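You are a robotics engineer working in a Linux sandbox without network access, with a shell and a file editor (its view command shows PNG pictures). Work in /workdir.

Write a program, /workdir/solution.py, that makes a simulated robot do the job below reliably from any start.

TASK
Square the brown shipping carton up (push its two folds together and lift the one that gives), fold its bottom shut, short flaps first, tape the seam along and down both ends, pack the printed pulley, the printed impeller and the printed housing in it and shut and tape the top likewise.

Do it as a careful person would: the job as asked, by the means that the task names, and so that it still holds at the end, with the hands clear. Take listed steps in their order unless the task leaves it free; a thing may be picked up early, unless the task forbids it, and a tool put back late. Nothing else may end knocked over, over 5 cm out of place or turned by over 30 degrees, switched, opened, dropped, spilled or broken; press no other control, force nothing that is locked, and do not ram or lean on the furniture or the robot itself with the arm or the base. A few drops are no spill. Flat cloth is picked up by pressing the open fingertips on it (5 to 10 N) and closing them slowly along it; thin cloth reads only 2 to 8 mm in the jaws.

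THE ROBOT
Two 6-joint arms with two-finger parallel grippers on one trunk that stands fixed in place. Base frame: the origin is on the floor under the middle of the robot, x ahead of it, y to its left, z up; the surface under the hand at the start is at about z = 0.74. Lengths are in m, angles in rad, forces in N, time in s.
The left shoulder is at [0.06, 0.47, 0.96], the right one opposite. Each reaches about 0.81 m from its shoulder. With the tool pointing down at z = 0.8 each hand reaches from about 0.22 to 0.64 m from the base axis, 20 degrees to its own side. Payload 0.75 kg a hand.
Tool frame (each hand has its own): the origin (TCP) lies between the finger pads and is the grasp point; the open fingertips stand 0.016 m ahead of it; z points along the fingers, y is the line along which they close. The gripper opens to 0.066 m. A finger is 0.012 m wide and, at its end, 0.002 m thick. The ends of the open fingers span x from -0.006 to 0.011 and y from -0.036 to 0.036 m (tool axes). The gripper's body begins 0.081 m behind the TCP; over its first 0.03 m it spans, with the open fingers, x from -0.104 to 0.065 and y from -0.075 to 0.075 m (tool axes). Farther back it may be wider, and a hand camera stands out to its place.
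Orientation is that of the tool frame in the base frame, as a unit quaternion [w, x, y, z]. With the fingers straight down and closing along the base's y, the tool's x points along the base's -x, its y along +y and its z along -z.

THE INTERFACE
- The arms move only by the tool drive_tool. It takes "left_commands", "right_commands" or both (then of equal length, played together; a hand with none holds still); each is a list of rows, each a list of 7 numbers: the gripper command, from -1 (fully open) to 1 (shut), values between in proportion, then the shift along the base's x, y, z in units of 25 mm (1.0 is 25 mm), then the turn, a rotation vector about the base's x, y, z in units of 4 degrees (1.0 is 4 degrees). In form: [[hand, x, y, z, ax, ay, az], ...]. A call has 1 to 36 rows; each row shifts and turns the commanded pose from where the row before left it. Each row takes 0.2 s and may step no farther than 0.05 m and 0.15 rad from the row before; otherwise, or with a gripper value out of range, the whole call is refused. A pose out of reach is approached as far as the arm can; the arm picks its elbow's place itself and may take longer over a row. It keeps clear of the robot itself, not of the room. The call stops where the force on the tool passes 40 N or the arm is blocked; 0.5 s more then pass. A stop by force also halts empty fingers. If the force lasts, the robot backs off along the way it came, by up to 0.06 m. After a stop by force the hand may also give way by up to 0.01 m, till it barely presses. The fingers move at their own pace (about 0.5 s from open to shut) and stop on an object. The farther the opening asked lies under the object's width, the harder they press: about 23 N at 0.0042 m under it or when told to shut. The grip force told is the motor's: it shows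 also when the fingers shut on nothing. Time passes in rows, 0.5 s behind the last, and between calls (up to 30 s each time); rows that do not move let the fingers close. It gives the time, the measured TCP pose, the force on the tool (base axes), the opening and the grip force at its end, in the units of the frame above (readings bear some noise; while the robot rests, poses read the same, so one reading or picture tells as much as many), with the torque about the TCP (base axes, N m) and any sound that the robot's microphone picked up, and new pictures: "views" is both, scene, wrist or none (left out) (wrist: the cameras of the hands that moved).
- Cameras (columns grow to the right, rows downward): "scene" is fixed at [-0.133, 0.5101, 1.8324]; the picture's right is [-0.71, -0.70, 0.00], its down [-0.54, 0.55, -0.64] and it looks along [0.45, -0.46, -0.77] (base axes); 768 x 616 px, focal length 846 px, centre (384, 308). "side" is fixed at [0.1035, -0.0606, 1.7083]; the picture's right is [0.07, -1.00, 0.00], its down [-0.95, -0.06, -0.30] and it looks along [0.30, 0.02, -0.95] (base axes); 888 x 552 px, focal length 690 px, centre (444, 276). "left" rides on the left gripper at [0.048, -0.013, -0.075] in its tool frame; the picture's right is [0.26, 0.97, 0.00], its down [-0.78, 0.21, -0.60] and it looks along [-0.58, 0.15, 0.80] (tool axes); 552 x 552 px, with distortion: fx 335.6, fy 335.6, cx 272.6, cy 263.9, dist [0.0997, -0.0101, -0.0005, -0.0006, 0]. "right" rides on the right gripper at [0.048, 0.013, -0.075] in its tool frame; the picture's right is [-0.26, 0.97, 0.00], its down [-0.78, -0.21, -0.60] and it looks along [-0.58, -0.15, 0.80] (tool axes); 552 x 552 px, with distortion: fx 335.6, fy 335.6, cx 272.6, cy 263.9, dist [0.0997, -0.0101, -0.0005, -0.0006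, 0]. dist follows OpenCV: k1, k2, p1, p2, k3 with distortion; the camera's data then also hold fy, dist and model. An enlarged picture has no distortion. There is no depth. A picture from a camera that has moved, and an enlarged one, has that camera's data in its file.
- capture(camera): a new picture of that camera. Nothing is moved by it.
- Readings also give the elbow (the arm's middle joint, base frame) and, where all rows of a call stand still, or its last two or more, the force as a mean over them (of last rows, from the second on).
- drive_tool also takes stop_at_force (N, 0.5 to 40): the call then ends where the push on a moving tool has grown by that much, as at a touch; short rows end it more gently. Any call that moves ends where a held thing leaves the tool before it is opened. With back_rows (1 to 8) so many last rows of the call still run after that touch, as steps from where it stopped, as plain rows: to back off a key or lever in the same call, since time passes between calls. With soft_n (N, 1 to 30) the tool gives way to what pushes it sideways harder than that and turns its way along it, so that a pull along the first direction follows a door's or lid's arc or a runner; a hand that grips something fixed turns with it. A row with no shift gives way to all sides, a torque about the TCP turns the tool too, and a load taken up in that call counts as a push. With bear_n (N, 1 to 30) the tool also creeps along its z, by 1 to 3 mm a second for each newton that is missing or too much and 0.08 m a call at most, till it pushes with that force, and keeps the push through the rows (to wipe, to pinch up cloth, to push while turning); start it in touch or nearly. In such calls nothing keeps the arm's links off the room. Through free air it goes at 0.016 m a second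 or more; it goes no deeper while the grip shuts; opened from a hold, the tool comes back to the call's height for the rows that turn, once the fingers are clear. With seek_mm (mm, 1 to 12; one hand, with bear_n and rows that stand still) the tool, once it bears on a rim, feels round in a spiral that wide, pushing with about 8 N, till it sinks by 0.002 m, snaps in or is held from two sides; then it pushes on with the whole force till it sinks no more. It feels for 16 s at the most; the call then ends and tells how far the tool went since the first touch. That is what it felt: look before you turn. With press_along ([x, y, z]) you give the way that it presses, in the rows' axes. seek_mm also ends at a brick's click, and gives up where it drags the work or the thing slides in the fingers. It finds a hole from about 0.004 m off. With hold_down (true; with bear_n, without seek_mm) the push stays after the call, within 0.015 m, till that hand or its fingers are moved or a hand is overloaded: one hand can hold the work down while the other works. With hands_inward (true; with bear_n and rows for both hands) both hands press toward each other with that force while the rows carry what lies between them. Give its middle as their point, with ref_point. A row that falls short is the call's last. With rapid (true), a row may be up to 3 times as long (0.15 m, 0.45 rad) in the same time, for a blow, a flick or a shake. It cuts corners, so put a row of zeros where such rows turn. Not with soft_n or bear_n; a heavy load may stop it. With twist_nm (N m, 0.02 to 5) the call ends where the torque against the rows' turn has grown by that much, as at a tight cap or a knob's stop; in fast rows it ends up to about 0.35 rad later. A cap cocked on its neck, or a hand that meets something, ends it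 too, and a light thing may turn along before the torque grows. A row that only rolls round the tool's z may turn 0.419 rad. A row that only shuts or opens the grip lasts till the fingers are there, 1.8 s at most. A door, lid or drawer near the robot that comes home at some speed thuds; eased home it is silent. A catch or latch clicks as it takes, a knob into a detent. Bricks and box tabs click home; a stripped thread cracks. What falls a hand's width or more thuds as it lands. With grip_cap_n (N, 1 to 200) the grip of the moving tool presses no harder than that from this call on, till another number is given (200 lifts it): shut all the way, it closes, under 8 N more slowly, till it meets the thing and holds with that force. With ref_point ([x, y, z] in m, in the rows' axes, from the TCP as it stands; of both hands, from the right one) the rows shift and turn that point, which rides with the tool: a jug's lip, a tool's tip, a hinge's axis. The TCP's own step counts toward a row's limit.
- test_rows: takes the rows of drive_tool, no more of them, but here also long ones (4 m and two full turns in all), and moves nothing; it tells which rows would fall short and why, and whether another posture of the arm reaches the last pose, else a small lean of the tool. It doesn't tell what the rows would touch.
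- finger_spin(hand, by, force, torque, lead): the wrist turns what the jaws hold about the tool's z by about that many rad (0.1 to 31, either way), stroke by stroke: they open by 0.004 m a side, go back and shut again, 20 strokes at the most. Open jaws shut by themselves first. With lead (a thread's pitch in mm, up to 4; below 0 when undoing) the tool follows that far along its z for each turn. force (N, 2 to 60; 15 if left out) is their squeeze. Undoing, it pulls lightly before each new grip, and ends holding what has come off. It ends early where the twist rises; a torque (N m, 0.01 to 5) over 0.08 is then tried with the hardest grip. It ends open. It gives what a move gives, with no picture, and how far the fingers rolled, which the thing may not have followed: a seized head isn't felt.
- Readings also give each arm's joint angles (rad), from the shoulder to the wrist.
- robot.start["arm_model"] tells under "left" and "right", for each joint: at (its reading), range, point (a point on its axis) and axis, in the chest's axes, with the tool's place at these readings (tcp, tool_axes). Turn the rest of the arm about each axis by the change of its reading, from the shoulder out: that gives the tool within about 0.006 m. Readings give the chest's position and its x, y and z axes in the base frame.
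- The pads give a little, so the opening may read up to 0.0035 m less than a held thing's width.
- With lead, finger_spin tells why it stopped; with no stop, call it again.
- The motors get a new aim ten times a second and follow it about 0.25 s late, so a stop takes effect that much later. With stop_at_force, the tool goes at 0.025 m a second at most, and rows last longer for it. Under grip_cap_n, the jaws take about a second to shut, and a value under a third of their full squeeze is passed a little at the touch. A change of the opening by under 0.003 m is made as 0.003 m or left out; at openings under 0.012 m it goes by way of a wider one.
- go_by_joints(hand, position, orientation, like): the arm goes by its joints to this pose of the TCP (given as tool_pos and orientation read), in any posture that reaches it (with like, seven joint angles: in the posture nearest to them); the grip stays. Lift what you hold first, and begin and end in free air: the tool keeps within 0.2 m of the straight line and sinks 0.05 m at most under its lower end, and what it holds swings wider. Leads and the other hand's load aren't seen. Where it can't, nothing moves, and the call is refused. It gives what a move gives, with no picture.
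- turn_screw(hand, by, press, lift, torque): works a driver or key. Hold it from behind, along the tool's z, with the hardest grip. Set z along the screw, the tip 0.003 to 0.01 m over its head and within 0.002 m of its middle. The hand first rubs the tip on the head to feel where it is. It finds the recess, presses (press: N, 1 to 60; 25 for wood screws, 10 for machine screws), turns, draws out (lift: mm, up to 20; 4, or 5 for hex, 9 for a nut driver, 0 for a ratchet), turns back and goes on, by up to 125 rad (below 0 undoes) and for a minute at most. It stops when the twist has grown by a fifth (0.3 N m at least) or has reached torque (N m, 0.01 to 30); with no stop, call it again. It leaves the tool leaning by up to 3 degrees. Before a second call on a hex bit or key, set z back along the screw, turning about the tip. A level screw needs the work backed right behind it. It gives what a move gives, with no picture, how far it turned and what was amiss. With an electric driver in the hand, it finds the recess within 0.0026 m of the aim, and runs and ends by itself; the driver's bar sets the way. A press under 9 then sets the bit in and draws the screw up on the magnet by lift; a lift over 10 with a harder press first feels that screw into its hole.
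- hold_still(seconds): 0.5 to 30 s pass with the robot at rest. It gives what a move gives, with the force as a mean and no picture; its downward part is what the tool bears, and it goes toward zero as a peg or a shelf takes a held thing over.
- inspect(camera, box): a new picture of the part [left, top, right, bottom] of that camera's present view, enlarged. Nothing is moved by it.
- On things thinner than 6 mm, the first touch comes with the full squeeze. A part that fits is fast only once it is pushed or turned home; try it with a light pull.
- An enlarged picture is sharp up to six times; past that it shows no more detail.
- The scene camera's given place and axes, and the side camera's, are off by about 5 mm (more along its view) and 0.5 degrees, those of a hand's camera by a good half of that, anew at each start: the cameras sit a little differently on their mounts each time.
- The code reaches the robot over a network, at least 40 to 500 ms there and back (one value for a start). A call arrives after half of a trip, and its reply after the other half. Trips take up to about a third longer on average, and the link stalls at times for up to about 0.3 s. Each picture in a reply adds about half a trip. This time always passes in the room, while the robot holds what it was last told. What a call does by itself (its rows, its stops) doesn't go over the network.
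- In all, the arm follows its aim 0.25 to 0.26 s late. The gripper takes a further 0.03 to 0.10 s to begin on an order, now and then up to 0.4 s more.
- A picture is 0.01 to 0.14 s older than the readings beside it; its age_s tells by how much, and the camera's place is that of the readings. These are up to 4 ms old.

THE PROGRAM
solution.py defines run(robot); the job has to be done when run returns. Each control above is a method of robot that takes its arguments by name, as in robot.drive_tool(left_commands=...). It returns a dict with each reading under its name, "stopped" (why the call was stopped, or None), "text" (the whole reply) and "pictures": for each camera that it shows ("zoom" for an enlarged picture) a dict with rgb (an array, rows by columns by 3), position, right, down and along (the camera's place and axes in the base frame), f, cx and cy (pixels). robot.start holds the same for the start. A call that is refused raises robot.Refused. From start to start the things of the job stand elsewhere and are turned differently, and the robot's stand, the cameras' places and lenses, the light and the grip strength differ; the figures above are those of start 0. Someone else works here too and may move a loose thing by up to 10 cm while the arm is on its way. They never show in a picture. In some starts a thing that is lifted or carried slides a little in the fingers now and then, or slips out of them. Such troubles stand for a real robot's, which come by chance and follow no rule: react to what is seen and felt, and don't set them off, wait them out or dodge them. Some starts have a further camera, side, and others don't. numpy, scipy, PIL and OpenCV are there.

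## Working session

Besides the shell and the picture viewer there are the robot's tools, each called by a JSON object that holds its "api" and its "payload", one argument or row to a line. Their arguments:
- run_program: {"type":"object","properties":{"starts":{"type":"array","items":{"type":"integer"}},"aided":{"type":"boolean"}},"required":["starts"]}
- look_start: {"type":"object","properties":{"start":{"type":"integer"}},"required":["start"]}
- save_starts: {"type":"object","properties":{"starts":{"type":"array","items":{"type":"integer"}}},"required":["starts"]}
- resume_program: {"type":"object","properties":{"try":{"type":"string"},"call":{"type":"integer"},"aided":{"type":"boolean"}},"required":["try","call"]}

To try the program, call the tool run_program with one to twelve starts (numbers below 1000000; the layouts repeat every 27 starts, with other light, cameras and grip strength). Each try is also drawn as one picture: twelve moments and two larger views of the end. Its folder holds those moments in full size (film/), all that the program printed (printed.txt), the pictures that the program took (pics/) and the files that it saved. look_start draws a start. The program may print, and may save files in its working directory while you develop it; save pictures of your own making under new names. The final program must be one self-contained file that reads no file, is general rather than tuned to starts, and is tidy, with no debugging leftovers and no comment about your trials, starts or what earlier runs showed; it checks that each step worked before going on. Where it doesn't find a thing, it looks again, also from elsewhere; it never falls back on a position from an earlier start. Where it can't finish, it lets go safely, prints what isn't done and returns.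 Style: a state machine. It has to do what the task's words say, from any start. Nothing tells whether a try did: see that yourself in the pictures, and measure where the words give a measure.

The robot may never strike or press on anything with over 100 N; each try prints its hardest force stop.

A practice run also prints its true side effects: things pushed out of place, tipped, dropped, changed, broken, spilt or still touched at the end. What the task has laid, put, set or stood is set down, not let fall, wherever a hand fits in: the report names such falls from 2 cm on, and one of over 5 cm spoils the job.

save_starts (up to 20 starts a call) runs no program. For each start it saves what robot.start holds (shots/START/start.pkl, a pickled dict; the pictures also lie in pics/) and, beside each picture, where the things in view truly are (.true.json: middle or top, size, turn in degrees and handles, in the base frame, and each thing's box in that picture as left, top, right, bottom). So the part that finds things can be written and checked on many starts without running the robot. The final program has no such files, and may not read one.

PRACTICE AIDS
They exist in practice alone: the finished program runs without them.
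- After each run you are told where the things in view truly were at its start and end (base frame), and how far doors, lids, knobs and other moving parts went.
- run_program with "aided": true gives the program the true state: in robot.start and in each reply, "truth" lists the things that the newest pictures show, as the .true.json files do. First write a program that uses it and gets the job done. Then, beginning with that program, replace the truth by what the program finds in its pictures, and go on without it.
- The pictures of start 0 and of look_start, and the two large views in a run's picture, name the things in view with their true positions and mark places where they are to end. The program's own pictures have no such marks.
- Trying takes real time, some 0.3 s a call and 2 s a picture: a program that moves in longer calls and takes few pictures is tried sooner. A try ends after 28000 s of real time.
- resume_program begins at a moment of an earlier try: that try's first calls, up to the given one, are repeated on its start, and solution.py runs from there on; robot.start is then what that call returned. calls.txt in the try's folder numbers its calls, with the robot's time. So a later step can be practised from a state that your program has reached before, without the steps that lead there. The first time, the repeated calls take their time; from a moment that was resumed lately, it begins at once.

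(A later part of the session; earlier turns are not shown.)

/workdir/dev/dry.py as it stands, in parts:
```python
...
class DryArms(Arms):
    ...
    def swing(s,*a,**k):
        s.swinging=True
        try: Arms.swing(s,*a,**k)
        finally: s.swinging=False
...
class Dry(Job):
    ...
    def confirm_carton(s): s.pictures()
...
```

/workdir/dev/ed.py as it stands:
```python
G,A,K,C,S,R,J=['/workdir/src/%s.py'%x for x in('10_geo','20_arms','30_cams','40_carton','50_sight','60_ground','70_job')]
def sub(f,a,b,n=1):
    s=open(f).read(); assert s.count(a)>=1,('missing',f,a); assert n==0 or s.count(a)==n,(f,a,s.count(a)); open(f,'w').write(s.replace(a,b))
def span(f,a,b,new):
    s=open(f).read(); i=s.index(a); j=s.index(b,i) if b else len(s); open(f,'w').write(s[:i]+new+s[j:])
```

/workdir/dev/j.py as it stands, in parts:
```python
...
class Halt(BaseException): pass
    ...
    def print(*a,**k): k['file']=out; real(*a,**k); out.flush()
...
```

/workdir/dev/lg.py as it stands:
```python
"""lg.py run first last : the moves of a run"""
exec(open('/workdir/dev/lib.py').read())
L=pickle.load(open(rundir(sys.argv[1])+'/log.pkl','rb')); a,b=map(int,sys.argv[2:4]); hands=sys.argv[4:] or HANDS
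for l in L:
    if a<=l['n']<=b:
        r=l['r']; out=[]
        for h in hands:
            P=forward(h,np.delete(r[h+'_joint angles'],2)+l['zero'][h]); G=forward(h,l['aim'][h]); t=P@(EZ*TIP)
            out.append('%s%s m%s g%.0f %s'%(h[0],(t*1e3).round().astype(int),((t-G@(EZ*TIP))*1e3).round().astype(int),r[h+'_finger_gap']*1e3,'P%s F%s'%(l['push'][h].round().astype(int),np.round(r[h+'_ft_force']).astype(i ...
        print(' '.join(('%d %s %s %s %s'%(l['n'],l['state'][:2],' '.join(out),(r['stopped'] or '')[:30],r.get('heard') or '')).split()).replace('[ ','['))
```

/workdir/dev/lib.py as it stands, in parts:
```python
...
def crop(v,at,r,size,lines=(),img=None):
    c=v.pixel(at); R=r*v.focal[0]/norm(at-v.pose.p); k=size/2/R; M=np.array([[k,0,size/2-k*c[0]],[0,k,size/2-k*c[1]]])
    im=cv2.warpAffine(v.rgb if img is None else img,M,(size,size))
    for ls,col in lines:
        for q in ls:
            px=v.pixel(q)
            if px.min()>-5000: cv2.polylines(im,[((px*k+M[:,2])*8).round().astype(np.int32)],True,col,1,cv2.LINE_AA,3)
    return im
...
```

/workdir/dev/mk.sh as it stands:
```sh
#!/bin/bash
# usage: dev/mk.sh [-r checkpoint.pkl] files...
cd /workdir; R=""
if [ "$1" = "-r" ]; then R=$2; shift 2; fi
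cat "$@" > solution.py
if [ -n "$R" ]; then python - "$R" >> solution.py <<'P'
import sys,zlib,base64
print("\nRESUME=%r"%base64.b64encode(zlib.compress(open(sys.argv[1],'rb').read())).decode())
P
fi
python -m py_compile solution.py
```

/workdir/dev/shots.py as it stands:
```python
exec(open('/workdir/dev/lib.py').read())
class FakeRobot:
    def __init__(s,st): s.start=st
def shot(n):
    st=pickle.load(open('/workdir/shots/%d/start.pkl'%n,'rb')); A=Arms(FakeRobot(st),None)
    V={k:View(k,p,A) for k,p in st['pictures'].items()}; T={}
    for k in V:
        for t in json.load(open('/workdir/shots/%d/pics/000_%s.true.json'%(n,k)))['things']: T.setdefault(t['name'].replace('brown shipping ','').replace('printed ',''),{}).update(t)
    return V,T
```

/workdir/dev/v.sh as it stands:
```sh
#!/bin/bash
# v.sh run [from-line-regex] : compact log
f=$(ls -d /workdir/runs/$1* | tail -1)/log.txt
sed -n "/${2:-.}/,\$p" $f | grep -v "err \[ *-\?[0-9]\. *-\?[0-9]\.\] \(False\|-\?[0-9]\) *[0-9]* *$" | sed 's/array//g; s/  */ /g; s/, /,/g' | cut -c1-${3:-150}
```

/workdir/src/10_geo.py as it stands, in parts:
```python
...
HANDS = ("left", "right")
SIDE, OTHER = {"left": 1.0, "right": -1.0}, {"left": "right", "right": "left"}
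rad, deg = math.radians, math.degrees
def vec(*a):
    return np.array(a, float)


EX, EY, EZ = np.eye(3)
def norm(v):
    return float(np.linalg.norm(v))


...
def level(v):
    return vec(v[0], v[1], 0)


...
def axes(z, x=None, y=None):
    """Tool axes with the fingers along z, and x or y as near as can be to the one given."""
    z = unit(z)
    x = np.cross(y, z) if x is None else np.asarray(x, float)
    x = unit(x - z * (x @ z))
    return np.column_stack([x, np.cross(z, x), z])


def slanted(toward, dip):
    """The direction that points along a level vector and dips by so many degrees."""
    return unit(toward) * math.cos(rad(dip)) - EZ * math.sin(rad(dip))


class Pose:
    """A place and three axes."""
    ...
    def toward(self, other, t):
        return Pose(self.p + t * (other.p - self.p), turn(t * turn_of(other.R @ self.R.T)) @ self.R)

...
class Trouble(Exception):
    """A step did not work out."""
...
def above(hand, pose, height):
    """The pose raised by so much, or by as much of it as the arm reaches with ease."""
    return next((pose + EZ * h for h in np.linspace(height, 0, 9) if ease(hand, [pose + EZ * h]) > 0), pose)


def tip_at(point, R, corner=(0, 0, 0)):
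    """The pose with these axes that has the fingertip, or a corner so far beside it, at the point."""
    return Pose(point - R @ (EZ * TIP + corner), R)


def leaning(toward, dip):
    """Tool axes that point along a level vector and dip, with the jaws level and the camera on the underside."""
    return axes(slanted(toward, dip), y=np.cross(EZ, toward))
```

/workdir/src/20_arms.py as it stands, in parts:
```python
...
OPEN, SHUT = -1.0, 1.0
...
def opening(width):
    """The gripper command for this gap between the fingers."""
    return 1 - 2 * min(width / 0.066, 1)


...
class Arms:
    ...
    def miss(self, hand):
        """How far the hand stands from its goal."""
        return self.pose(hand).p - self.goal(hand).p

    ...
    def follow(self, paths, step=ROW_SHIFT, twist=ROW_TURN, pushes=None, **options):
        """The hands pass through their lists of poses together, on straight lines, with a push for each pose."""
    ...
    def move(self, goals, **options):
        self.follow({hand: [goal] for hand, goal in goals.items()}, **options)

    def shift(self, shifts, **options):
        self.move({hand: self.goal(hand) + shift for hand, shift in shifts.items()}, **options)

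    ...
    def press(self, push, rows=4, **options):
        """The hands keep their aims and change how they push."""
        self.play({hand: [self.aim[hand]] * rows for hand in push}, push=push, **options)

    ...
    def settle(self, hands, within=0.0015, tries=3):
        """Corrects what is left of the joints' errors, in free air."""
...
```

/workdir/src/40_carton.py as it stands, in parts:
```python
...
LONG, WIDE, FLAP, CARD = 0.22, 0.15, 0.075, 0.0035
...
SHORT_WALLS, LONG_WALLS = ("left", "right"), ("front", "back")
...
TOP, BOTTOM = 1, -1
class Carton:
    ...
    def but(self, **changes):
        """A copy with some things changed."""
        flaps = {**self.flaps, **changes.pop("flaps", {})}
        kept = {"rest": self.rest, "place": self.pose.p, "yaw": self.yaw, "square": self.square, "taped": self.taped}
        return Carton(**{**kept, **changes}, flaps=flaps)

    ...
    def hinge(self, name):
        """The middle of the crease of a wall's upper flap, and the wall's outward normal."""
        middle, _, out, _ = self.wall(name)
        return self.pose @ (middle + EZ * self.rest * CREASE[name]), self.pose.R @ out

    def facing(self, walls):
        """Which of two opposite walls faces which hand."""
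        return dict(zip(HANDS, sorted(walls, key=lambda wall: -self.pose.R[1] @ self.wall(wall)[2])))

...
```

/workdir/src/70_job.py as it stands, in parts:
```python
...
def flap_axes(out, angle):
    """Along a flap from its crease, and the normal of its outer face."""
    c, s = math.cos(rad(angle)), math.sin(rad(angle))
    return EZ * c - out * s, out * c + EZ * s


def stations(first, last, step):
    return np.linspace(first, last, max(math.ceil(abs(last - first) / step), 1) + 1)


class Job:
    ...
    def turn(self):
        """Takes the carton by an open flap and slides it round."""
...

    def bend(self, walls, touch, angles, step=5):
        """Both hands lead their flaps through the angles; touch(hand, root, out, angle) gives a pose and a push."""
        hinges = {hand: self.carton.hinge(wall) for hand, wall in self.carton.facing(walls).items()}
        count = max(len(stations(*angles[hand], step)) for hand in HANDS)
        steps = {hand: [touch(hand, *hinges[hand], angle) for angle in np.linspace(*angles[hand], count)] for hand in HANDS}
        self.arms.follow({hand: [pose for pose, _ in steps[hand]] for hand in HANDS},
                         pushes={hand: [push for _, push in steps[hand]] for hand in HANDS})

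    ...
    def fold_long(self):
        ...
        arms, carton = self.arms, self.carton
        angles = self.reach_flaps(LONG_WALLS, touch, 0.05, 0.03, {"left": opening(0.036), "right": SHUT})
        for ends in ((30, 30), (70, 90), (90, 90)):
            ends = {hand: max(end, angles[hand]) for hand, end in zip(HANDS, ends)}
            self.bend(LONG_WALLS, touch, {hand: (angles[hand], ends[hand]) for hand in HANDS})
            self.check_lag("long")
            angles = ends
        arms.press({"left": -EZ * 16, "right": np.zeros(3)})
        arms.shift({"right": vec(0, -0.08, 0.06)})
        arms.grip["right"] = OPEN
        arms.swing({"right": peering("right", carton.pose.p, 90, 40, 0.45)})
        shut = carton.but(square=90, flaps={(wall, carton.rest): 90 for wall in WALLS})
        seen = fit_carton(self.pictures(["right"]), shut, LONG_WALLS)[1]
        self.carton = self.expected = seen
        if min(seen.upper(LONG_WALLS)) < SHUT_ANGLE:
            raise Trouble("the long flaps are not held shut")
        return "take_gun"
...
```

```bash
cd /workdir; export OMP_NUM_THREADS=1; dev/v.sh 052 . 190; F=1 python dev/lg.py 050_start123 246 262 | cut -c1-150; grep -n -i "stop" runs/052*/calls.txt | cut -c1-250
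```

```text
>fold_long #245 t=471
 #255 l[338 8 990] m[-7 -5 2] P[ 0 -7 -1] r[ 354 -110 972] m[0 5 3] P[ 0 7 -1] BOT(359,-35) y4 sq87 f[12,92,9,92] 
 #257 l[338 -6 983] m[-6 -4 0] P[ 0 -7 -3] r[ 358 -103 966] m[ 3 0 -1] P[ 0 7 -3] BOT(359,-34) y3 sq87 f[26,92,16,92] 
 #259 l[337 -14 977] m[-6 -3 -2] P[ 0 -6 -3] r[358 -92 972] m[ 3 -1 -2] P[ 0 6 -3] BOT(359,-31) y4 sq87 f[36,92,23,92] 
 #261 l[338 -19 972] m[-5 -2 -2] P[ 0 -6 -4] r[358 -85 967] m[ 3 -3 -2] P[ 0 5 -4] BOT(359,-30) y4 sq87 f[43,92,33,92] 
 #263 l[337 -27 965] m[-4 -1 -3] P[ 0 -5 -5] r[357 -72 954] m[ 2 -1 -4] P[ 0 4 -6] BOT(359,-31) y4 sq87 f[51,92,54,92] 
 #265 l[337 -34 956] m[-4 -1 -2] P[ 0 -4 -6] r[354 -64 940] m[-1 0 -4] P[ 0 2 -7] BOT(360,-32) y4 sq87 f[60,92,76,92] 
 #267 l[337 -41 944] m[-4 -2 -4] P[ 0 -3 -6] r[354 -59 928] m[ 0 2 -2] P[ 0 1 -7] BOT(360,-33) y4 sq87 f[70,92,90,92] 
 #269 l[337 -42 941] m[-4 -2 -4] P[ 0 -2 -7] r[353 -57 927] m[-1 3 2] P[ 0 0 -7] BOT(360,-33) y4 sq87 f[73,92,90,92] 
 #271 l[337 -44 929] m[-4 -1 -4] P[ 0 -1 -7] r[353 -57 928] m[-1 3 3] P[ 0 0 -7] BOT(359,-32) y4 sq87 f[84,92,90,92] 
 #273 l[336 -46 921] m[-4 -2 -2] P[ 0 0 -7] r[353 -57 927] m[-2 3 2] P[ 0 0 -7] BOT(360,-33) y4 sq87 f[90,92,90,92] 
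 #275 l[337 -45 921] m[-4 0 -1] P[ 0 0 -14] r[353 -57 927] m[-2 3 2] P[ 0 0 -2] BOT(359,-33) y4 sq87 f[90,92,90,92] 
 #277 l[336 -44 921] m[-4 1 -2] P[ 0 0 -16] r[353 -57 928] m[-1 3 3] P[0 0 0] BOT(359,-32) y4 sq87 f[90,92,90,92] 
 #279 l[336 -44 921] m[-4 0 -1] P[ 0 0 -16] r[ 353 -140 984] m[-1 0 -1] P[0 0 0] BOT(359,-31) y4 sq88 f[90,92,90,92] 
 #281 l[336 -43 920] m[-4 1 -2] P[ 0 0 -16] r[ 369 -207 1096] m[-3 0 5] P[0 0 0] BOT(359,-31) y4 sq88 f[90,92,90,92] 
 #283 l[337 -44 921] m[-4 1 -2] P[ 0 0 -16] r[ 338 -286 1181] m[-3 2 6] P[0 0 0] BOT(359,-31) y4 sq88 f[90,92,90,92] 
 #285 l[336 -44 921] m[-4 1 -2] P[ 0 0 -16] r[ 325 -306 1139] m[-1 1 1] P[0 0 0] BOT(359,-31) y4 sq88 f[90,92,90,92] 
 #287 l[336 -44 921] m[-4 1 -2] P[ 0 0 -16] r[ 326 -301 1097] m[1 0 0] P[0 0 0] BOT(359,-31) y4 sq88 f[90,92,90,92] 
 fit #291 BOT(361,-36) y3 sq88 f[87,90,86,90] | true BOT(359,-31) y4 sq88 f[90,92,90,92] d8 
>take_gun #291 t=523
HALT
END #291 t=523 cpu=108
246 fo l[345 73 1099] m[1 1 2] g66 P[0 0 0] F[-7 7 -4] r[354 -172 1077] m[-1 2 -3] g66 P[0 0 0] F[0 2 3]
249 fo l[345 73 1017] m[0 0 0] g66 P[0 0 0] F[2 -1 5] r[355 -174 997] m[0 1 -3] g66 P[0 0 0] F[-1 2 4]
250 fo l[345 36 988] m[1 1 0] g36 P[0 0 0] F[-7 8 -2] r[356 -138 969] m[1 -1 -1] g0 P[0 0 0] F[-6 -4 1]
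251 fo l[346 34 988] m[1 -1 0] g36 P[0 0 0] F[-7 7 0] r[356 -136 970] m[1 1 0] g0 P[0 0 0] F[-7 -5 1]
252 fo l[344 35 986] m[-1 -1 -2] g36 P[0 0 0] F[8 -8 0] r[356 -136 970] m[1 1 0] g0 P[0 0 0] F[-6 -3 2]
253 fo l[341 34 988] m[-3 -1 0] g36 P[0 0 0] F[8 -9 0] r[356 -136 970] m[1 1 0] g0 P[0 0 0] F[-6 -3 1]
254 fo l[346 22 990] m[1 0 2] g36 P[0 0 0] F[-7 9 -3] r[355 -124 969] m[1 0 -1] g0 P[0 0 0] F[-7 -5 1]
255 fo l[337 -14 978] m[-6 -3 -1] g37 P[0 -6 -3] F[-5 16 -2] r[357 -92 971] m[2 -2 -4] g0 P[0 6 -3] F[-5 -13 3]
256 fo l[331 -42 933] m[-9 -2 -11] g36 P[0 -2 -7] F[-4 14 -2] r[351 -64 911] m[-4 -4 -14] g0 P[0 0 -7] F[2 0 4]
257 fo l[335 -43 918] m[-5 1 -5] g36 P[0 0 -7] F[1 -1 9] r[350 -64 910] m[-4 -4 -15] g0 P[0 0 -7] F[2 0 3]
258 fo l[331 -41 908] m[-9 3 -15] g35 P[0 0 -16] F[3 -1 15] r[351 -61 915] m[-3 -1 -10] g0 P[0 0 0] F[-3 -3 -1]
259 fo l[331 -42 908] m[-9 3 -15] g35 P[0 0 -16] F[2 -1 15] r[357 -140 985] m[2 0 0] g0 P[0 0 0] F[7 4 -3]
260 fo l[331 -42 908] m[-9 3 -15] g35 P[0 0 -16] F[1 -1 14] r[324 -302 1099] m[-1 -1 2] g66 P[0 0 0] F[-5 -2 -5]
```

```bash
cd /workdir; export OMP_NUM_THREADS=1; cat > /tmp/e.py <<'E'
exec(open('/workdir/dev/ed.py').read())
span(J,"    def bend(self","        arms.shift({\"right\": vec(0, -0.08, 0.06)})",'''    def flaps(self, walls):
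        """For each hand the flap on its side: the middle of its crease, its wall's outward normal and its angle."""
        return {hand: (*self.carton.hinge(wall), self.carton.flaps[wall, self.carton.rest])
                for hand, wall in self.carton.facing(walls).items()}

    def reach(self, steps, gap, rise, grips):
        """Brings the fingers in from a gap away; steps(gap) gives a pose and a push for each hand."""
        def tools(gap):
            return {hand: pose for hand, (pose, _) in steps(gap).items()}

        arms, hover = self.arms, {hand: pose + EZ * rise for hand, pose in tools(gap).items()}
        arms.swing({hand: above(hand, pose, 0.11 - rise) for hand, pose in hover.items()})
        self.confirm_carton()
        arms.move(hover)
        arms.grip.update(grips)
        arms.move(tools(0.013))
        arms.settle(HANDS)
        arms.move(tools(0), step=0.006)

    def bend(self, steps, first, last):
        """Leads the hands through flap angles; steps(angle) gives a pose and a push for each hand."""
        rows = [steps(angle) for angle in stations(first, last, 5)]
        self.arms.follow({hand: [row[hand][0] for row in rows] for hand in HANDS},
                         pushes={hand: [row[hand][1] for row in rows] for hand in HANDS})
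        if max(norm(self.arms.miss(hand)) for hand in HANDS) > 0.025:
            raise Trouble("a flap does not follow the fingers")

    def fold_short(self):
        """Folds both short flaps far into the carton with one finger each, so that they spring back to level."""
        def touch(hand, angle, gap, torque):
            root, out, _ = flaps[hand]
            lever, (along, normal) = np.interp(angle, [50, 90, 150], [0.062, 0.05, 0.046]), flap_axes(out, angle)
            R = axes(slanted(-out, np.interp(angle, [0, 60, 120, 155], [55, 69, 69, 80])), x=-np.cross(out, EZ) * SIDE[hand])
            pose = tip_at(root + along * lever + normal * (CARD / 2 + gap), R, (0, -0.034 * np.sign(R[:, 1] @ out), 0))
            return pose, -normal * torque / lever * np.interp(angle, [0, 50], [0.5, 1])

        def folding(angle, gap=0.0):
            return {hand: touch(hand, max(angle, flaps[hand][2]), gap, 0.33) for hand in HANDS}

        flaps = self.flaps(SHORT_WALLS)
        first = min(angle for *_, angle in flaps.values())
        self.reach(lambda gap: folding(first, gap), 0.05, 0.04, {hand: OPEN for hand in HANDS})
        self.expected = self.carton.but(flaps={(wall, self.carton.rest): 90 for wall in SHORT_WALLS})
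        self.bend(folding, first, 100)
        self.bend(folding, 100, 153)
        self.bend(lambda angle: {hand: touch(hand, angle, 0, 0) for hand in HANDS}, 148, 75)
        self.arms.shift({hand: EZ * 0.1 + EY * 0.04 * SIDE[hand] for hand in HANDS})

    def spread(self):
        """Bends the long flaps outward, so that a hand fits between them."""
        def touch(hand, angle, gap, torque):
            root, out, _ = flaps[hand]
            along, normal = flap_axes(out, angle)
            R = axes(slanted(-out, np.interp(-angle, [0, 90], [86, 65])), x=-np.cross(out, EZ) * SIDE[hand])
            pose = tip_at(root + along * 0.058 - normal * (CARD / 2 + gap), R, (0, -0.033 * np.sign(R[:, 1] @ out), 0))
            return pose, normal * torque / 0.058 * np.interp(-angle, [0, 50], [0.5, 1])

        def spreading(angle, gap=0.0):
            return {hand: touch(hand, min(angle, flaps[hand][2]), gap, 0.33) for hand in HANDS}

        flaps = self.flaps(LONG_WALLS)
        first = max(angle for *_, angle in flaps.values())
        self.reach(lambda gap: spreading(first, gap), 0.013, 0.06, {hand: OPEN for hand in HANDS})
        self.expected = self.carton.but(flaps={(wall, TOP): -47 for wall in LONG_WALLS})
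        self.bend(spreading, first, -90)
        self.bend(lambda angle: {hand: touch(hand, angle, 0.004, 0) for hand in HANDS}, -88, -40)
        self.arms.shift({hand: EZ * 0.1 for hand in HANDS})

    def fold_long(self):
        """Folds the right flap shut while the left hand backs the wall, then the left flap while the right hand holds
        the carton down. The left hand's fingers end astride the seam, where they hold both flaps."""
        def touch(hand, angle, gap=0.0):
            root, out, rest = flaps[hand]
            ahead, (along, normal) = np.cross(out, EZ) * SIDE[hand], flap_axes(out, angle)
            if hand == "right":
                R, back = leaning(-out, np.interp(angle, [-50, -10], [10, 22])), 0.008
                corner = (-0.006 * np.sign(R[:, 0] @ normal), 0, 0)
            else:
                first, last = axes(slanted(-out, 50 + min(angle, 0)), x=-ahead), leaning(turn(-EZ * rad(10)) @ ahead, 55)
                R = Pose(root, first).toward(Pose(root, last), np.interp(angle, [10, 80], [0, 1])).R
                back = np.interp(angle, [10, 40], [0.024, 0.03])
                corner = (np.interp(angle, [10, 40], [0, 0.006]), 0.019 * np.sign(R[:, 1] @ (out - EZ)), 0)
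            pose = tip_at(root - ahead * back + along * 0.058 + normal * (CARD / 2 + gap), R, corner)
            return pose, -normal * np.interp(angle - min(rest, 30), [0, 55], [1.5, 7])

        def right_flap(angle, gap=0.0):
            (root, out, rest), (pose, push) = flaps["left"], touch("right", angle, gap)
            wall = root - np.cross(out, EZ) * 0.008 - EZ * 0.012 + out * (CARD / 2 + 1.6 * gap)
            return {"right": (pose, push), "left": (tip_at(wall, touch("left", min(rest, -20))[0].R), -level(push))}

        def left_flap(angle, gap=0.0):
            pose, push = touch("left", angle, gap)
            return {"left": (pose, push), "right": (touch("right", 90)[0], -level(push) - EZ * 11)}

        arms, carton, flaps = self.arms, self.carton, self.flaps(LONG_WALLS)
        self.reach(lambda gap: right_flap(flaps["right"][2], gap), 0.05, 0.03, {hand: SHUT for hand in HANDS})
        self.bend(right_flap, flaps["right"][2], 90)
        arms.press({"left": np.zeros(3), "right": -EZ * 11})
        arms.shift({"left": flaps["left"][1] * 0.05})
        for gap, grip in ((0.05, SHUT), (0.013, opening(0.036)), (0, opening(0.036))):
            arms.grip["left"] = grip
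            arms.move({"left": touch("left", flaps["left"][2], gap)[0]}, step=0.008 + gap / 2)
        self.bend(left_flap, flaps["left"][2], 90)
        arms.press({"left": -EZ * 16, "right": np.zeros(3)})
''')
E
python /tmp/e.py
cat > dev/x.py <<'E'
TRACE=('fold_long',); TRACE_ROWS=6
STOP=lambda J,name: name!='fold_long'
E
dev/mk.sh -r runs/050_start123/ck_245_fold_long.pkl src/*.py dev/j.py dev/x.py; cat dev/dry.py | head -90; python dev/dry.py 0 15
```

```text
"""Dry run: no physics. Finds exceptions, reach problems and hand-body collisions with the ground."""
exec(open('/workdir/dev/shots.py').read())
import traceback
DENSE=np.concatenate([HAND_BODY,block((0,),(-.034,0,.034),(.016,-.02)),block((-.022,.022),(-.04,.04),(-.075,))])
def carton_gap(C,pts):
    Q=C.panels(); o,u,v=Q[:,0],Q[:,1]-Q[:,0],Q[:,3]-Q[:,0]; d=pts[:,None]-o
    a=np.clip((d*u).sum(-1)/(u*u).sum(-1),0,1); b=np.clip((d*v).sum(-1)/(v*v).sum(-1),0,1)
    return np.linalg.norm(d-a[...,None]*u-b[...,None]*v,axis=-1).min()
class Refused(Exception): pass
class Bot:
    Refused=Refused
    def __init__(s,st): s.start=st
class DryArms(Arms):
    t=0; worst=None; job=None
    def sync(s):
        r=s.reading=dict(s.reading); r['stopped']=None; r['heard']='rip snap'
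        for h in HANDS:
            r[h+'_joint angles']=np.insert(s.aim[h]-s.zero[h],2,0).tolist()
            held=s.job.held.get(h)
            r[h+'_finger_gap']=np.mean(GAPS[held]) if held and s.grip[h]>.9 else (1-s.grip[h])/2*.066
    def anchor(s,h,q): s.aim[h]=q; s.sync(); s.t+=2
    swinging=False
    def swing(s,*a,**k):
        s.swinging=True
        try: Arms.swing(s,*a,**k)
        finally: s.swinging=False
    def play(s,tracks,push=None,rest=0,**o):
        n=max(len(t) for t in tracks.values()); s.t+=.2*(n+rest)+.8; J=s.job
        for i in range(n):
            for h,t in tracks.items():
                q=t[min(i,len(t)-1)]; jump=np.abs(q-s.aim[h]).max(); s.aim[h]=q; P=forward(h,q)
                m=min((q-JOINT_RANGE[:,0]).min(),(JOINT_RANGE[:,1]-q).min()); pts=P@HAND_BODY
                rec=J.rec.setdefault(J.state+('2' if J.taped else ''),dict(lim=9,q5=9,jump=0,table=9,ground=9,hands=9,swing=9))
                if s.swinging and J.carton: rec['swing']=min(rec['swing'],carton_gap(J.expected or J.carton,np.concatenate([P@DENSE]+(solids_of(GUN,P@J.hold.inverse())+[P@J.hold.inverse()@ROLLER[None]] if J.held.get(h)=='gun' else []))))
                rec['lim']=min(rec['lim'],m); rec['q5']=min(rec['q5'],q[4]); rec['jump']=max(rec['jump'],jump)
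                rec['table']=min(rec['table'],pts[4:,2].min()-TABLE)
                if J.ground is not None and P.p[2]<1.0: 
                    if J.held.get(h)=='gun': pts=np.concatenate([pts]+solids_of(GUN,P@J.hold.inverse())) if J.state not in('take_gun','return_gun') else pts
                    rec['ground']=min(rec['ground'],clearance(J.ground.heights,pts))
            a,b=(forward(h,s.aim[h])@HAND_BODY for h in HANDS); rec['hands']=min(rec['hands'],np.linalg.norm(a[:,None]-b,axis=-1).min())
        s.sync()
class G: pass
class Dry(Job):
    def __init__(s,n):
        st=pickle.load(open('/workdir/shots/%d/start.pkl'%n,'rb')); Job.__init__(s,Bot(st)); s.arms=DryArms(s.robot,s.crowding); s.arms.job=s; s.V,s.T=shot(n); s.rec={}; s.trail=[]; s.state=None
    def pictures(s,hands=HANDS): s.arms.t+=.6*(len(hands)+2); return []
    def calibrate(s):
        for h in HANDS:
            s.arms.anchor(h,PARK); s.lookout[h]=lookouts(h,vec(s.middle,0,.82),[s.V[k].pose.p for k in s.fixed])
        return 'survey'
    def see_carton(s):
        s.withdraw(); s.pictures(); c=s.expected or s.carton; s.carton=c.but(yaw=np.float64(c.yaw+.01),square=np.float64(c.square),flaps={k:np.float64(v) for k,v in c.flaps.items()}); s.expected=None
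    def confirm_carton(s): s.pictures()
    def is_inside(s,name):
        Job.is_inside(s,name); return True
def dry(n):
    global find_gun,find_part,find_flat_carton,Ground,fit_carton,fit_hold
    J=Dry(n); T=J.T; V=list(J.V.values()); g=T.get('blue tape gun')
    gun=placed(*g['centre'][:2],rad(g['yaw'])) if g else REAL['find_gun'](V) or placed(.45,-.5,0)
    c=T['carton']; yaw=rad(c['yaw']); flat=Carton('front',(0,0),yaw+math.pi,2); flat=flat.but(place=vec(*c['centre'])-flat.panels()[0].mean(0))
    parts={k:(placed(*T[k]['centre'][:2],rad(T[k]['yaw'])),k!='housing') for k in PARTS}
    find_gun=lambda *a: J.gun or gun
    find_part=lambda v,name,*a: J.parts.get(name) or parts[name]
    find_flat_carton=lambda v: flat
    def Ground(v,known):
        g=REAL['Ground'](V,known); x=WORKTOP.xy[...,0]; g.heights=np.where(x<STAND_EDGE,STAND_TOP,np.where((x>.6)&(WORKTOP.xy[...,1]>-.4),g.heights,TABLE)); g.depth=max(g.depth,.55); return g
    fit_carton=lambda v,c,*a:(0,c)
    fit_hold=lambda v,t,h:h
    for name in [k for k in vars(Job) if k in 'calibrate survey choose clear lay square_up roll turn fold_short spread pack fold_long take_gun tape_far_wall tape_seam tape_near_wall cut return_gun finish'.split()]:
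        def wrapped(f=getattr(J,name),name=name):
            J.state=name
            if name!='choose': J.trail.append(name)
            return f()
        setattr(J,name,wrapped)
    print('--',n,end=' ')
    try: J.run()
    except Exception: traceback.print_exc(file=sys.stdout)
    if J.ground: print('t=%.0f'%J.arms.t,'mid %.3f shelf %.2f edge %.2f depth %.2f'%(J.middle,J.shelf,J.ground.edge,J.ground.depth),' '.join(t for t in J.trail[2:] if not t.startswith('tape_')).replace('square_up roll fold_short turn fold_long take_gun cut return_gun roll spread','..').replace('turn fold_short turn fold_long take_gun cut return_gun finish','..'))
    for k,r in J.rec.items():
        bad={x:round(float(y),3) for x,y in r.items() if {'lim':y<.03,'q5':y<.3,'jump':y>.45,'table':y<.003 and k!='square_up','ground':y<.012,'hands':y<.015 and k[:9]!='fold_long','swing':y<.025}[x]}
        if bad: print('  ',k,bad)
    return J
REAL={k:globals()[k] for k in('find_gun','Ground')}
if __name__=='__main__':
    for n in map(int,sys.argv[1:]): dry(n)
-- 0 Traceback (most recent call last):
  File "/workdir/dev/dry.py", line 76, in dry
    try: J.run()
         ~~~~~^^
  File "<string>", line 42, in run
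  File "/workdir/dev/dry.py", line 73, in wrapped
    return f()
  File "<string>", line 170, in survey
  File "<string>", line 144, in sweep
  File "<string>", line 137, in peer
TypeError: Dry.pictures() takes from 1 to 2 positional arguments but 3 were given
-- 15 Traceback (most recent call last):
  File "/workdir/dev/dry.py", line 76, in dry
    try: J.run()
         ~~~~~^^
  File "<string>", line 42, in run
  File "/workdir/dev/dry.py", line 73, in wrapped
    return f()
  File "<string>", line 170, in survey
  File "<string>", line 144, in sweep
  File "<string>", line 137, in peer
TypeError: Dry.pictures() takes from 1 to 2 positional arguments but 3 were given
```

{"api": "resume_program", "payload": {
  "try": "050_start123",
  "call": 245,
  "aided": true
}}

```text
start 123: the program ran to its end; ended at 532 s after 45 calls; force stops 0; side effects: order carton back bottom is still touched; order carton front bottom is still touched; picture: runs/053_start123/film.png
truly, at the start (base frame, m): brown shipping carton middle [0.37, -0.095, 0.742], turned -90.0 degrees; printed pulley middle [0.282, 0.121, 0.755], turned -2.0 degrees; brown shipping carton inside top [0.325, -0.095, 0.818], turned -90.0 degrees; printed impeller middle [0.585, 0.117, 0.754], turned 124.0 degrees; printed housing middle [0.429, 0.256, 0.757], turned -140.0 degrees; brown shipping carton back wall middle [0.37, -0.245, 0.751], turned to 178.0 degrees (shut 90.0, open 0.0); brown shipping carton right wall middle [0.37, -0.28, 0.744], turned to 2.0 degrees (shut 90.0, open 0.0); brown shipping carton back bottom flap middle [0.281, -0.245, 0.751], turned to 0.0 degrees (shut 90.0, open 0.0); brown shipping carton back top flap middle [0.459, -0.245, 0.751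], turned to 0.0 degrees (shut 90.0, open 0.0); brown shipping carton right bottom flap middle [0.285, -0.28, 0.744], turned to -0.0 degrees (shut 90.0, open 0.0); brown shipping carton right top flap middle [0.455, -0.28, 0.744], turned to -0.0 degrees (shut 90.0, open 0.0); brown shipping carton left wall middle [0.37, -0.06, 0.748], turned to 2.0 degrees (shut 90.0, open 0.0); brown shipping carton front bottom flap middle [0.281, -0.095, 0.742], turned to 0.0 degrees (shut 90.0, open 0.0); brown shipping carton front top flap middle [0.459, -0.095, 0.742], turned to 0.0 degrees (shut 90.0, open 0.0); brown shipping carton left bottom flap middle [0.285, -0.06, 0.748], turned to 0.0 degrees (shut 90.0, open 0.0); brown shipping carton left top flap middle [0.455, -0.06, 0.748], turned to 0.0 degrees (shut 90.0, open 0.0)
truly, at the end (base frame, m): brown shipping carton middle [0.363, 0.023, 0.866], turned -180.0 degrees; printed pulley middle [0.249, 0.347, 0.755], turned 43.0 degrees; brown shipping carton inside top [0.363, -0.053, 0.911], turned -180.0 degrees; printed impeller middle [0.312, 0.437, 0.754], turned 64.0 degrees; printed housing middle [0.343, 0.345, 0.757], turned -74.0 degrees; brown shipping carton right bottom flap middle [0.288, -0.054, 0.911], turned to 92.5 degrees (shut 90.0, open 0.0); brown shipping carton front bottom flap middle [0.363, -0.015, 0.917], turned to 90.5 degrees (shut 90.0, open 0.0); brown shipping carton back bottom flap middle [0.36, -0.092, 0.917], turned to 90.0 degrees (shut 90.0, open 0.0); brown shipping carton right wall middle [0.249, -0.054, 0.866], turned to 88.7 degrees (shut 90.0, open 0.0); brown shipping carton left bottom flap middle [0.435, -0.053, 0.911], turned to 92.9 degrees (shut 90.0, open 0.0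); brown shipping carton back wall middle [0.36, -0.13, 0.866], turned to 91.3 degrees (shut 90.0, open 0.0); brown shipping carton left wall middle [0.473, -0.053, 0.866], turned to 88.7 degrees (shut 90.0, open 0.0); brown shipping carton right top flap middle [0.25, -0.054, 0.781], turned to 0.0 degrees (shut 90.0, open 0.0); brown shipping carton front top flap middle [0.363, 0.023, 0.778], turned to 0.3 degrees (shut 90.0, open 0.0); brown shipping carton back top flap middle [0.36, -0.126, 0.778], turned to 5.7 degrees (shut 90.0, open 0.0); brown shipping carton left top flap middle [0.473, -0.053, 0.781], turned to 0.0 degrees (shut 90.0, open 0.0)
truly, parts that move: brown shipping carton back wall turns from 90 (shut) to 0 (open) degrees: 178 at the start, 91.3 to 178 on the way, 91.3 at the end; brown shipping carton right wall turns from 90 (shut) to 0 (open) degrees: 2 at the start, 2 to 88.7 on the way, 88.7 at the end; brown shipping carton back bottom flap turns from 90 (shut) to 0 (open) degrees: 0 at the start, 0 to 90.4 on the way, 90 at the end; brown shipping carton back top flap turns from 90 (shut) to 0 (open) degrees: 0 at the start, 0 to 12.6 on the way, 5.7 at the end; brown shipping carton right bottom flap turns from 90 (shut) to 0 (open) degrees: -0 at the start, -0 to 94.2 on the way, 92.5 at the end; brown shipping carton right top flap turns from 90 (shut) to 0 (open) degrees: -0 at the start, -0 to -0 on the way, 0 at the end; brown shipping carton left wall turns from 90 (shut) to 0 (open) degrees: 2 at the start, 2 to 88.7 on the way, 88.7 at the end; brown shipping carton front bottom flap turns from 90 (shut) to 0 (open) degrees: 0 at the start, -0.7 to 90.5 on the way, 90.5 at the end
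END take_gun #290 t=530 troubles 0
```

```bash
cd /workdir; export OMP_NUM_THREADS=1; dev/v.sh 053 . 190; sed -i 's/def pictures(s,hands=HANDS):/def pictures(s,hands=HANDS,fixed=True):/' dev/dry.py; python dev/dry.py 0 15
```

```text
>fold_long #245 t=471
 #254 l[360 33 909] m[ 0 -2 3] P[ 0 -4 0] r[357 -98 979] m[ 3 -3 2] P[ 0 4 -2] BOT(363,-39) y1 sq87 f[-1,92,22,92] 
 #256 l[360 33 909] m[ 0 -2 3] P[ 0 -4 0] r[357 -72 958] m[ 3 -1 0] P[ 0 4 -6] BOT(363,-40) y1 sq87 f[-1,92,58,92] 
 #258 l[359 33 908] m[-1 -2 2] P[ 0 -1 0] r[352 -60 928] m[-2 1 -2] P[ 0 1 -7] BOT(363,-40) y1 sq87 f[-1,92,90,92] 
 #260 l[359 33 907] m[-1 -2 2] P[0 0 0] r[352 -58 928] m[-2 2 3] P[ 0 0 -7] BOT(363,-40) y1 sq87 f[-1,92,90,92] 
 #262 l[359 33 907] m[-1 -2 2] P[0 0 0] r[352 -59 927] m[-3 1 3] P[ 0 0 -11] BOT(363,-40) y1 sq87 f[-1,92,90,92] 
 #264 l[358 84 904] m[-2 -1 -1] P[0 0 0] r[351 -59 927] m[-3 1 2] P[ 0 0 -11] BOT(363,-40) y1 sq87 f[-1,92,90,92] 
 #266 l[344 73 987] m[0 1 0] P[0 0 0] r[351 -59 927] m[-3 1 2] P[ 0 0 -11] BOT(363,-40) y1 sq87 f[-1,92,90,92] 
 #268 l[345 35 987] m[ 0 0 -1] P[0 0 0] r[351 -59 927] m[-3 1 2] P[ 0 0 -11] BOT(363,-40) y1 sq87 f[-1,92,90,92] 
 #270 l[345 23 987] m[ 0 1 -1] P[0 0 0] r[351 -59 927] m[-3 1 2] P[ 0 0 -11] BOT(363,-40) y1 sq87 f[-1,92,90,92] 
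 #272 l[341 -5 984] m[-2 -2 1] P[ 0 -4 -2] r[346 -56 926] m[-8 4 1] P[ 0 4 -11] BOT(363,-56) y1 sq87 f[4,92,90,92] 
 #274 l[339 -32 967] m[-2 -2 4] P[ 0 -4 -5] r[346 -56 925] m[-8 4 0] P[ 0 4 -11] BOT(363,-56) y1 sq87 f[33,92,90,92] 
 #276 l[337 -47 935] m[-4 -3 2] P[ 0 -1 -7] r[346 -56 925] m[-8 4 0] P[ 0 1 -11] BOT(363,-57) y1 sq87 f[72,92,90,92] 
 #278 l[337 -48 929] m[-3 -3 7] P[ 0 0 -7] r[346 -56 925] m[-8 4 0] P[ 0 0 -11] BOT(363,-57) y1 sq87 f[78,92,90,93] 
 #280 l[337 -47 931] m[-3 -2 8] P[ 0 0 -16] r[346 -56 925] m[-8 3 0] P[0 0 0] BOT(363,-57) y1 sq87 f[78,92,90,94] 
 #282 l[335 -44 922] m[-5 0 -1] P[ 0 0 -16] r[ 353 -140 985] m[-2 0 0] P[0 0 0] BOT(361,-54) y0 sq89 f[90,93,90,92] 
 #284 l[334 -43 921] m[-6 1 -2] P[ 0 0 -16] r[ 337 -286 1179] m[-4 2 3] P[0 0 0] BOT(361,-54) y0 sq89 f[90,93,90,92] 
 #286 l[334 -43 921] m[-6 1 -2] P[ 0 0 -16] r[ 324 -300 1097] m[-1 2 0] P[0 0 0] BOT(361,-54) y0 sq89 f[90,93,90,92] 
 fit #290 BOT(362,-56) y-0 sq90 f[56,90,86,90] | true BOT(361,-53) y0 sq89 f[90,93,90,92] d43 MISSEEN
>take_gun #290 t=530
HALT
END #290 t=530 cpu=108
-- 0 The carton is packed and taped shut.
t=851 mid 0.395 shelf 0.34 edge 0.24 depth 0.63 clear lay .. pack pack pack ..
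   tape_seam2 {'q5': 0.259}
-- 15 The carton is packed and taped shut.
t=847 mid 0.395 shelf 0.34 edge 0.19 depth 0.65 clear lay .. pack pack pack ..
   tape_seam2 {'q5': 0.259}
```

```bash
cd /workdir; export OMP_NUM_THREADS=1; F=1 python dev/lg.py 053 252 284; ls runs/053*/pics | head -40 | tr '\n' ' '
```

```text
252 fo l[360 55 906] m[-1 -1 0] g0 P[0 0 0] F[8 -5 -4] r[354 -137 970] m[0 0 -1] g0 P[0 0 0] F[8 3 -3]
253 fo l[360 35 908] m[0 0 3] g0 P[0 0 0] F[-8 7 2] r[354 -124 969] m[-1 0 -1] g0 P[0 0 0] F[-7 -4 1]
254 fo l[360 33 909] m[0 -2 3] g0 P[0 -4 0] F[-5 9 3] r[357 -98 979] m[3 -3 2] g0 P[0 4 -2] F[-1 -8 -2]
256 fo l[360 33 909] m[0 -2 3] g0 P[0 -4 0] F[-4 8 2] r[357 -72 958] m[3 -1 0] g0 P[0 4 -6] F[-2 -6 8]
258 fo l[359 33 908] m[-1 -2 2] g0 P[0 -1 0] F[-2 2 2] r[352 -60 928] m[-2 1 -2] g0 P[0 1 -7] F[-1 -1 9]
260 fo l[359 33 907] m[-1 -2 2] g0 P[0 0 0] F[-2 0 2] r[352 -58 928] m[-2 2 3] g0 P[0 0 -7] F[2 1 12]
262 fo l[359 33 907] m[-1 -2 2] g0 P[0 0 0] F[-1 0 1] r[352 -59 927] m[-3 1 3] g0 P[0 0 -11] F[3 1 18]
264 fo l[358 84 904] m[-2 -1 -1] g0 P[0 0 0] F[6 -6 -4] r[351 -59 927] m[-3 1 2] g0 P[0 0 -11] F[-1 0 18]
266 fo l[344 73 987] m[0 1 0] g0 P[0 0 0] F[0 1 -6] r[351 -59 927] m[-3 1 2] g0 P[0 0 -11] F[-1 0 18]
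268 fo l[345 35 987] m[0 0 -1] g36 P[0 0 0] F[-7 8 -1] r[351 -59 927] m[-3 1 2] g0 P[0 0 -11] F[-1 0 18]
270 fo l[345 23 987] m[0 1 -1] g36 P[0 0 0] F[-7 9 -2] r[351 -59 927] m[-3 1 2] g0 P[0 0 -11] F[0 0 18]
272 fo l[341 -5 984] m[-2 -2 1] g36 P[0 -4 -2] F[-5 12 -2] r[346 -56 926] m[-8 4 1] g0 P[0 4 -11] F[3 0 16]
274 fo l[339 -32 967] m[-2 -2 4] g36 P[0 -4 -5] F[-3 13 4] r[346 -56 925] m[-8 4 0] g0 P[0 4 -11] F[2 -1 16]
276 fo l[337 -47 935] m[-4 -3 2] g36 P[0 -1 -7] F[-1 8 6] r[346 -56 925] m[-8 4 0] g0 P[0 1 -11] F[-1 4 15]
278 fo l[337 -48 929] m[-3 -3 7] g36 P[0 0 -7] F[0 -2 15] r[346 -56 925] m[-8 4 0] g0 P[0 0 -11] F[1 4 16]
280 fo l[337 -47 931] m[-3 -2 8] g35 P[0 0 -16] F[1 3 22] r[346 -56 925] m[-8 3 0] g0 P[0 0 0] F[-2 3 -4]
282 fo l[335 -44 922] m[-5 0 -1] g36 P[0 0 -16] F[1 -1 21] r[353 -140 985] m[-2 0 0] g0 P[0 0 0] F[7 4 -2]
284 fo l[334 -43 921] m[-6 1 -2] g36 P[0 0 -16] F[1 0 21] r[337 -286 1179] m[-4 2 3] g66 P[0 0 0] F[0 2 -5]
286_side.json 286_side.png 288_scene.json 288_scene.png 289_side.json 289_side.png 296_side.json 296_side.png 298_side.json 298_side.png 300_side.json 300_side.png 302_side.json 302_side.png 304_side.json 304_side.png 306_side.json 306_side.png 309_side.json 309_side.png 311_side.json 311_side.png 313_side.json 313_side.png 315_side.json 315_side.png 317_side.json 317_side.png 319_side.json 319_side.png 321_side.json 321_side.png 323_side.json 323_side.png 325_side.json 325_side.png 327_side.json 327_side.png 329_side.json 329_side.png 
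```

```bash
cd /workdir; export OMP_NUM_THREADS=1; grep -n "capture" runs/053*/calls.txt | tail -22 | cut -c1-80 | tr '\n' ';'; python - <<'E'
import glob,json,numpy as np
from PIL import Image
fs=sorted(glob.glob('/workdir/runs/053*/pics/*_side.png'))
print([f[-12:-9] for f in fs])
ims=[Image.open(f).crop((330,130,640,440)).resize((465,465)) for f in (fs[10],fs[11],fs[12],fs[14])]
o=Image.new('RGB',(465*4,465)); [o.paste(im,(465*i,0)) for i,im in enumerate(ims)]; o.save('/tmp/o.png')
E
```

```text
247:247 479.0 s capture;248:248 479.6 s capture;255:255 490.2 s capture;257:257 492.9 s capture;259:259 495.7 s capture;261:261 497.6 s capture;263:263 500.1 s capture;265:265 502.1 s capture;267:267 504.9 s capture;269:269 507.1 s capture;271:271 509.1 s capture;273:273 512.0 s capture;275:275 514.8 s capture;277:277 517.6 s capture;279:279 519.7 s capture;281:281 522.2 s capture;283:283 524.4 s capture;285:285 527.4 s capture;287:287 530.0 s capture;288:288 530.6 s capture;289:289 531.3 s capture;290:290 532.0 s capture;['286', '289', '296', '298', '300', '302', '304', '306', '309', '311', '313', '315', '317', '319', '321', '323', '325', '327', '329', '332']
```

View /tmp/o.png

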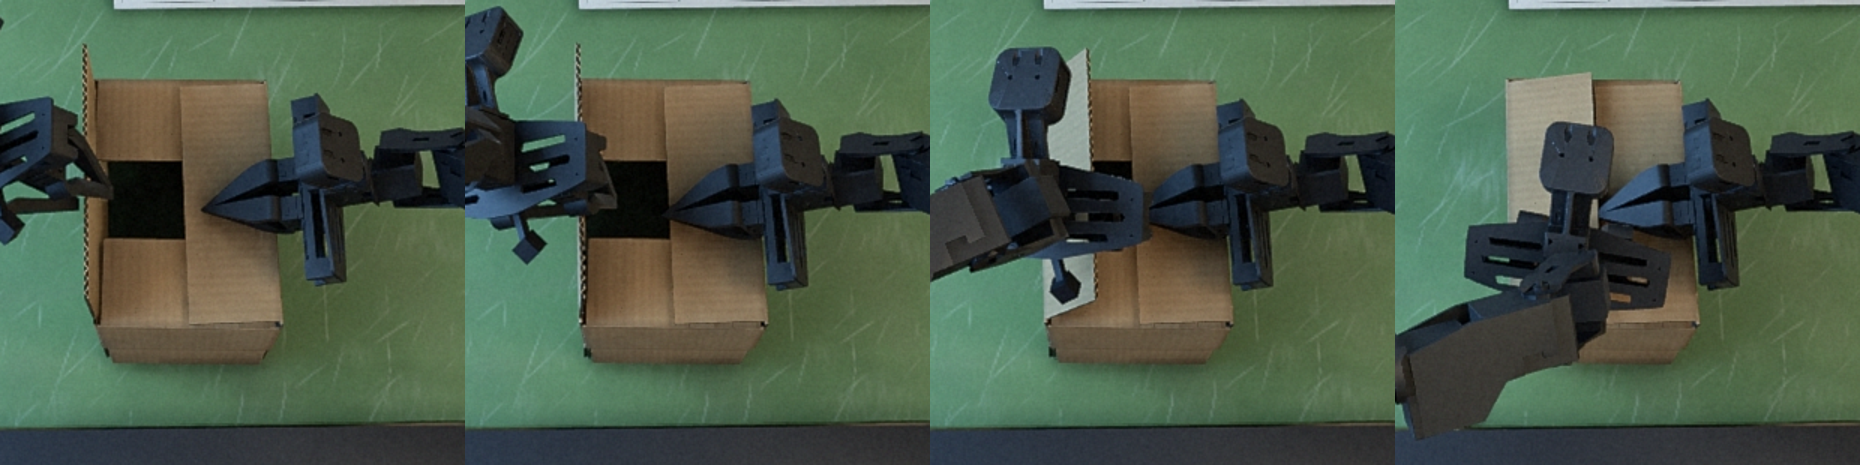

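```bash
cd /workdir; export OMP_NUM_THREADS=1; cat > /tmp/e.py <<'E'
exec(open('/workdir/dev/ed.py').read())
span(J,"    def fold_long(self","        arms.shift({\"right\": vec(0, -0.08, 0.06)})",'''    def fold_long(self):
        """Folds the right flap shut while the left hand backs the wall, then the left flap while the right hand sits
        astride the rim. The left hand's fingers end astride the seam, where they hold both flaps."""
        def touch(hand, angle, gap=0.0):
            root, out, rest = flaps[hand]
            ahead, (along, normal) = np.cross(out, EZ) * SIDE[hand], flap_axes(out, angle)
            if hand == "right":
                R = axes(slanted(-out, np.interp(angle, [-47, 0, 60, 90], [10, 50, 62, 50])), x=-ahead)
                place, corner = ahead * 0.015 + along * np.interp(angle, [60, 90], [0.058, 0.051]), (0, 0.034, 0)
            else:
                first, last = axes(slanted(-out, 50 + min(angle, 0)), x=-ahead), leaning(turn(-EZ * rad(10)) @ ahead, 55)
                R = Pose(root, first).toward(Pose(root, last), np.interp(angle, [10, 80], [0, 1])).R
                place = along * 0.058 - ahead * np.interp(angle, [10, 40], [0.02, 0.03])
                corner = (np.interp(angle, [10, 40], [0, 0.006]), 0.019, 0)
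            pose = tip_at(root + place + normal * (CARD / 2 + gap), R, corner)
            return pose, -normal * np.interp(angle - min(rest, 30), [0, 55], [1.5, 7])

        def right_flap(angle, gap=0.0):
            (root, out, rest), (pose, push) = flaps["left"], touch("right", angle, gap)
            wall = root + np.cross(out, EZ) * 0.015 - EZ * 0.012 + out * (CARD / 2 + 1.6 * gap)
            return {"right": (pose, push), "left": (tip_at(wall, touch("left", min(rest, -20))[0].R), -level(push))}

        def left_flap(angle):
            pose, push = touch("left", angle)
            return {"left": (pose, push), "right": (touch("right", 90)[0], -0.7 * level(push) - EZ * 10)}

        arms, carton, flaps = self.arms, self.carton, self.flaps(LONG_WALLS)
        self.reach(lambda gap: right_flap(flaps["right"][2], gap), 0.05, 0.03, {"left": SHUT, "right": OPEN})
        self.bend(right_flap, flaps["right"][2], 90)
        arms.press({"left": np.zeros(3), "right": -EZ * 10})
        arms.shift({"left": flaps["left"][1] * 0.05})
        for gap, grip in ((0.05, SHUT), (0.013, opening(0.036)), (0, opening(0.036))):
            arms.grip["left"] = grip
            arms.move({"left": touch("left", flaps["left"][2], gap)[0]}, step=0.008 + gap / 2)
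        self.bend(left_flap, flaps["left"][2], 90)
        arms.press({"left": -EZ * 16, "right": np.zeros(3)})
''')
E
python /tmp/e.py
cat > /tmp/k.py <<'E'
exec(open('/workdir/dev/lib.py').read())
for hand in HANDS:
    out=EY*SIDE[hand]; ahead=np.cross(out,EZ)*SIDE[hand]
    R=axes(slanted(-out,50),x=-ahead); print(hand,ahead,R[:,1], leaning(turn(-EZ * rad(10)) @ ahead, 55)[:,1])
E
python /tmp/k.py
dev/mk.sh -r runs/050_start123/ck_245_fold_long.pkl src/*.py dev/j.py dev/x.py; python dev/dry.py 0 15 3
```

```text
left [1. 0. 0.] [ 0.     0.766 -0.643] [0.174 0.985 0.   ]
right [ 1. -0. -0.] [0.    0.766 0.643] [0.174 0.985 0.   ]
-- 0 The carton is packed and taped shut.
t=852 mid 0.395 shelf 0.34 edge 0.24 depth 0.63 clear lay .. pack pack pack ..
   tape_seam2 {'q5': 0.259}
-- 15 The carton is packed and taped shut.
t=848 mid 0.395 shelf 0.34 edge 0.19 depth 0.65 clear lay .. pack pack pack ..
   tape_seam2 {'q5': 0.259}
-- 3 The carton is packed and taped shut.
t=841 mid 0.395 shelf 0.34 edge 0.23 depth 0.60 clear lay .. pack pack pack ..
   tape_seam2 {'q5': 0.259}
```

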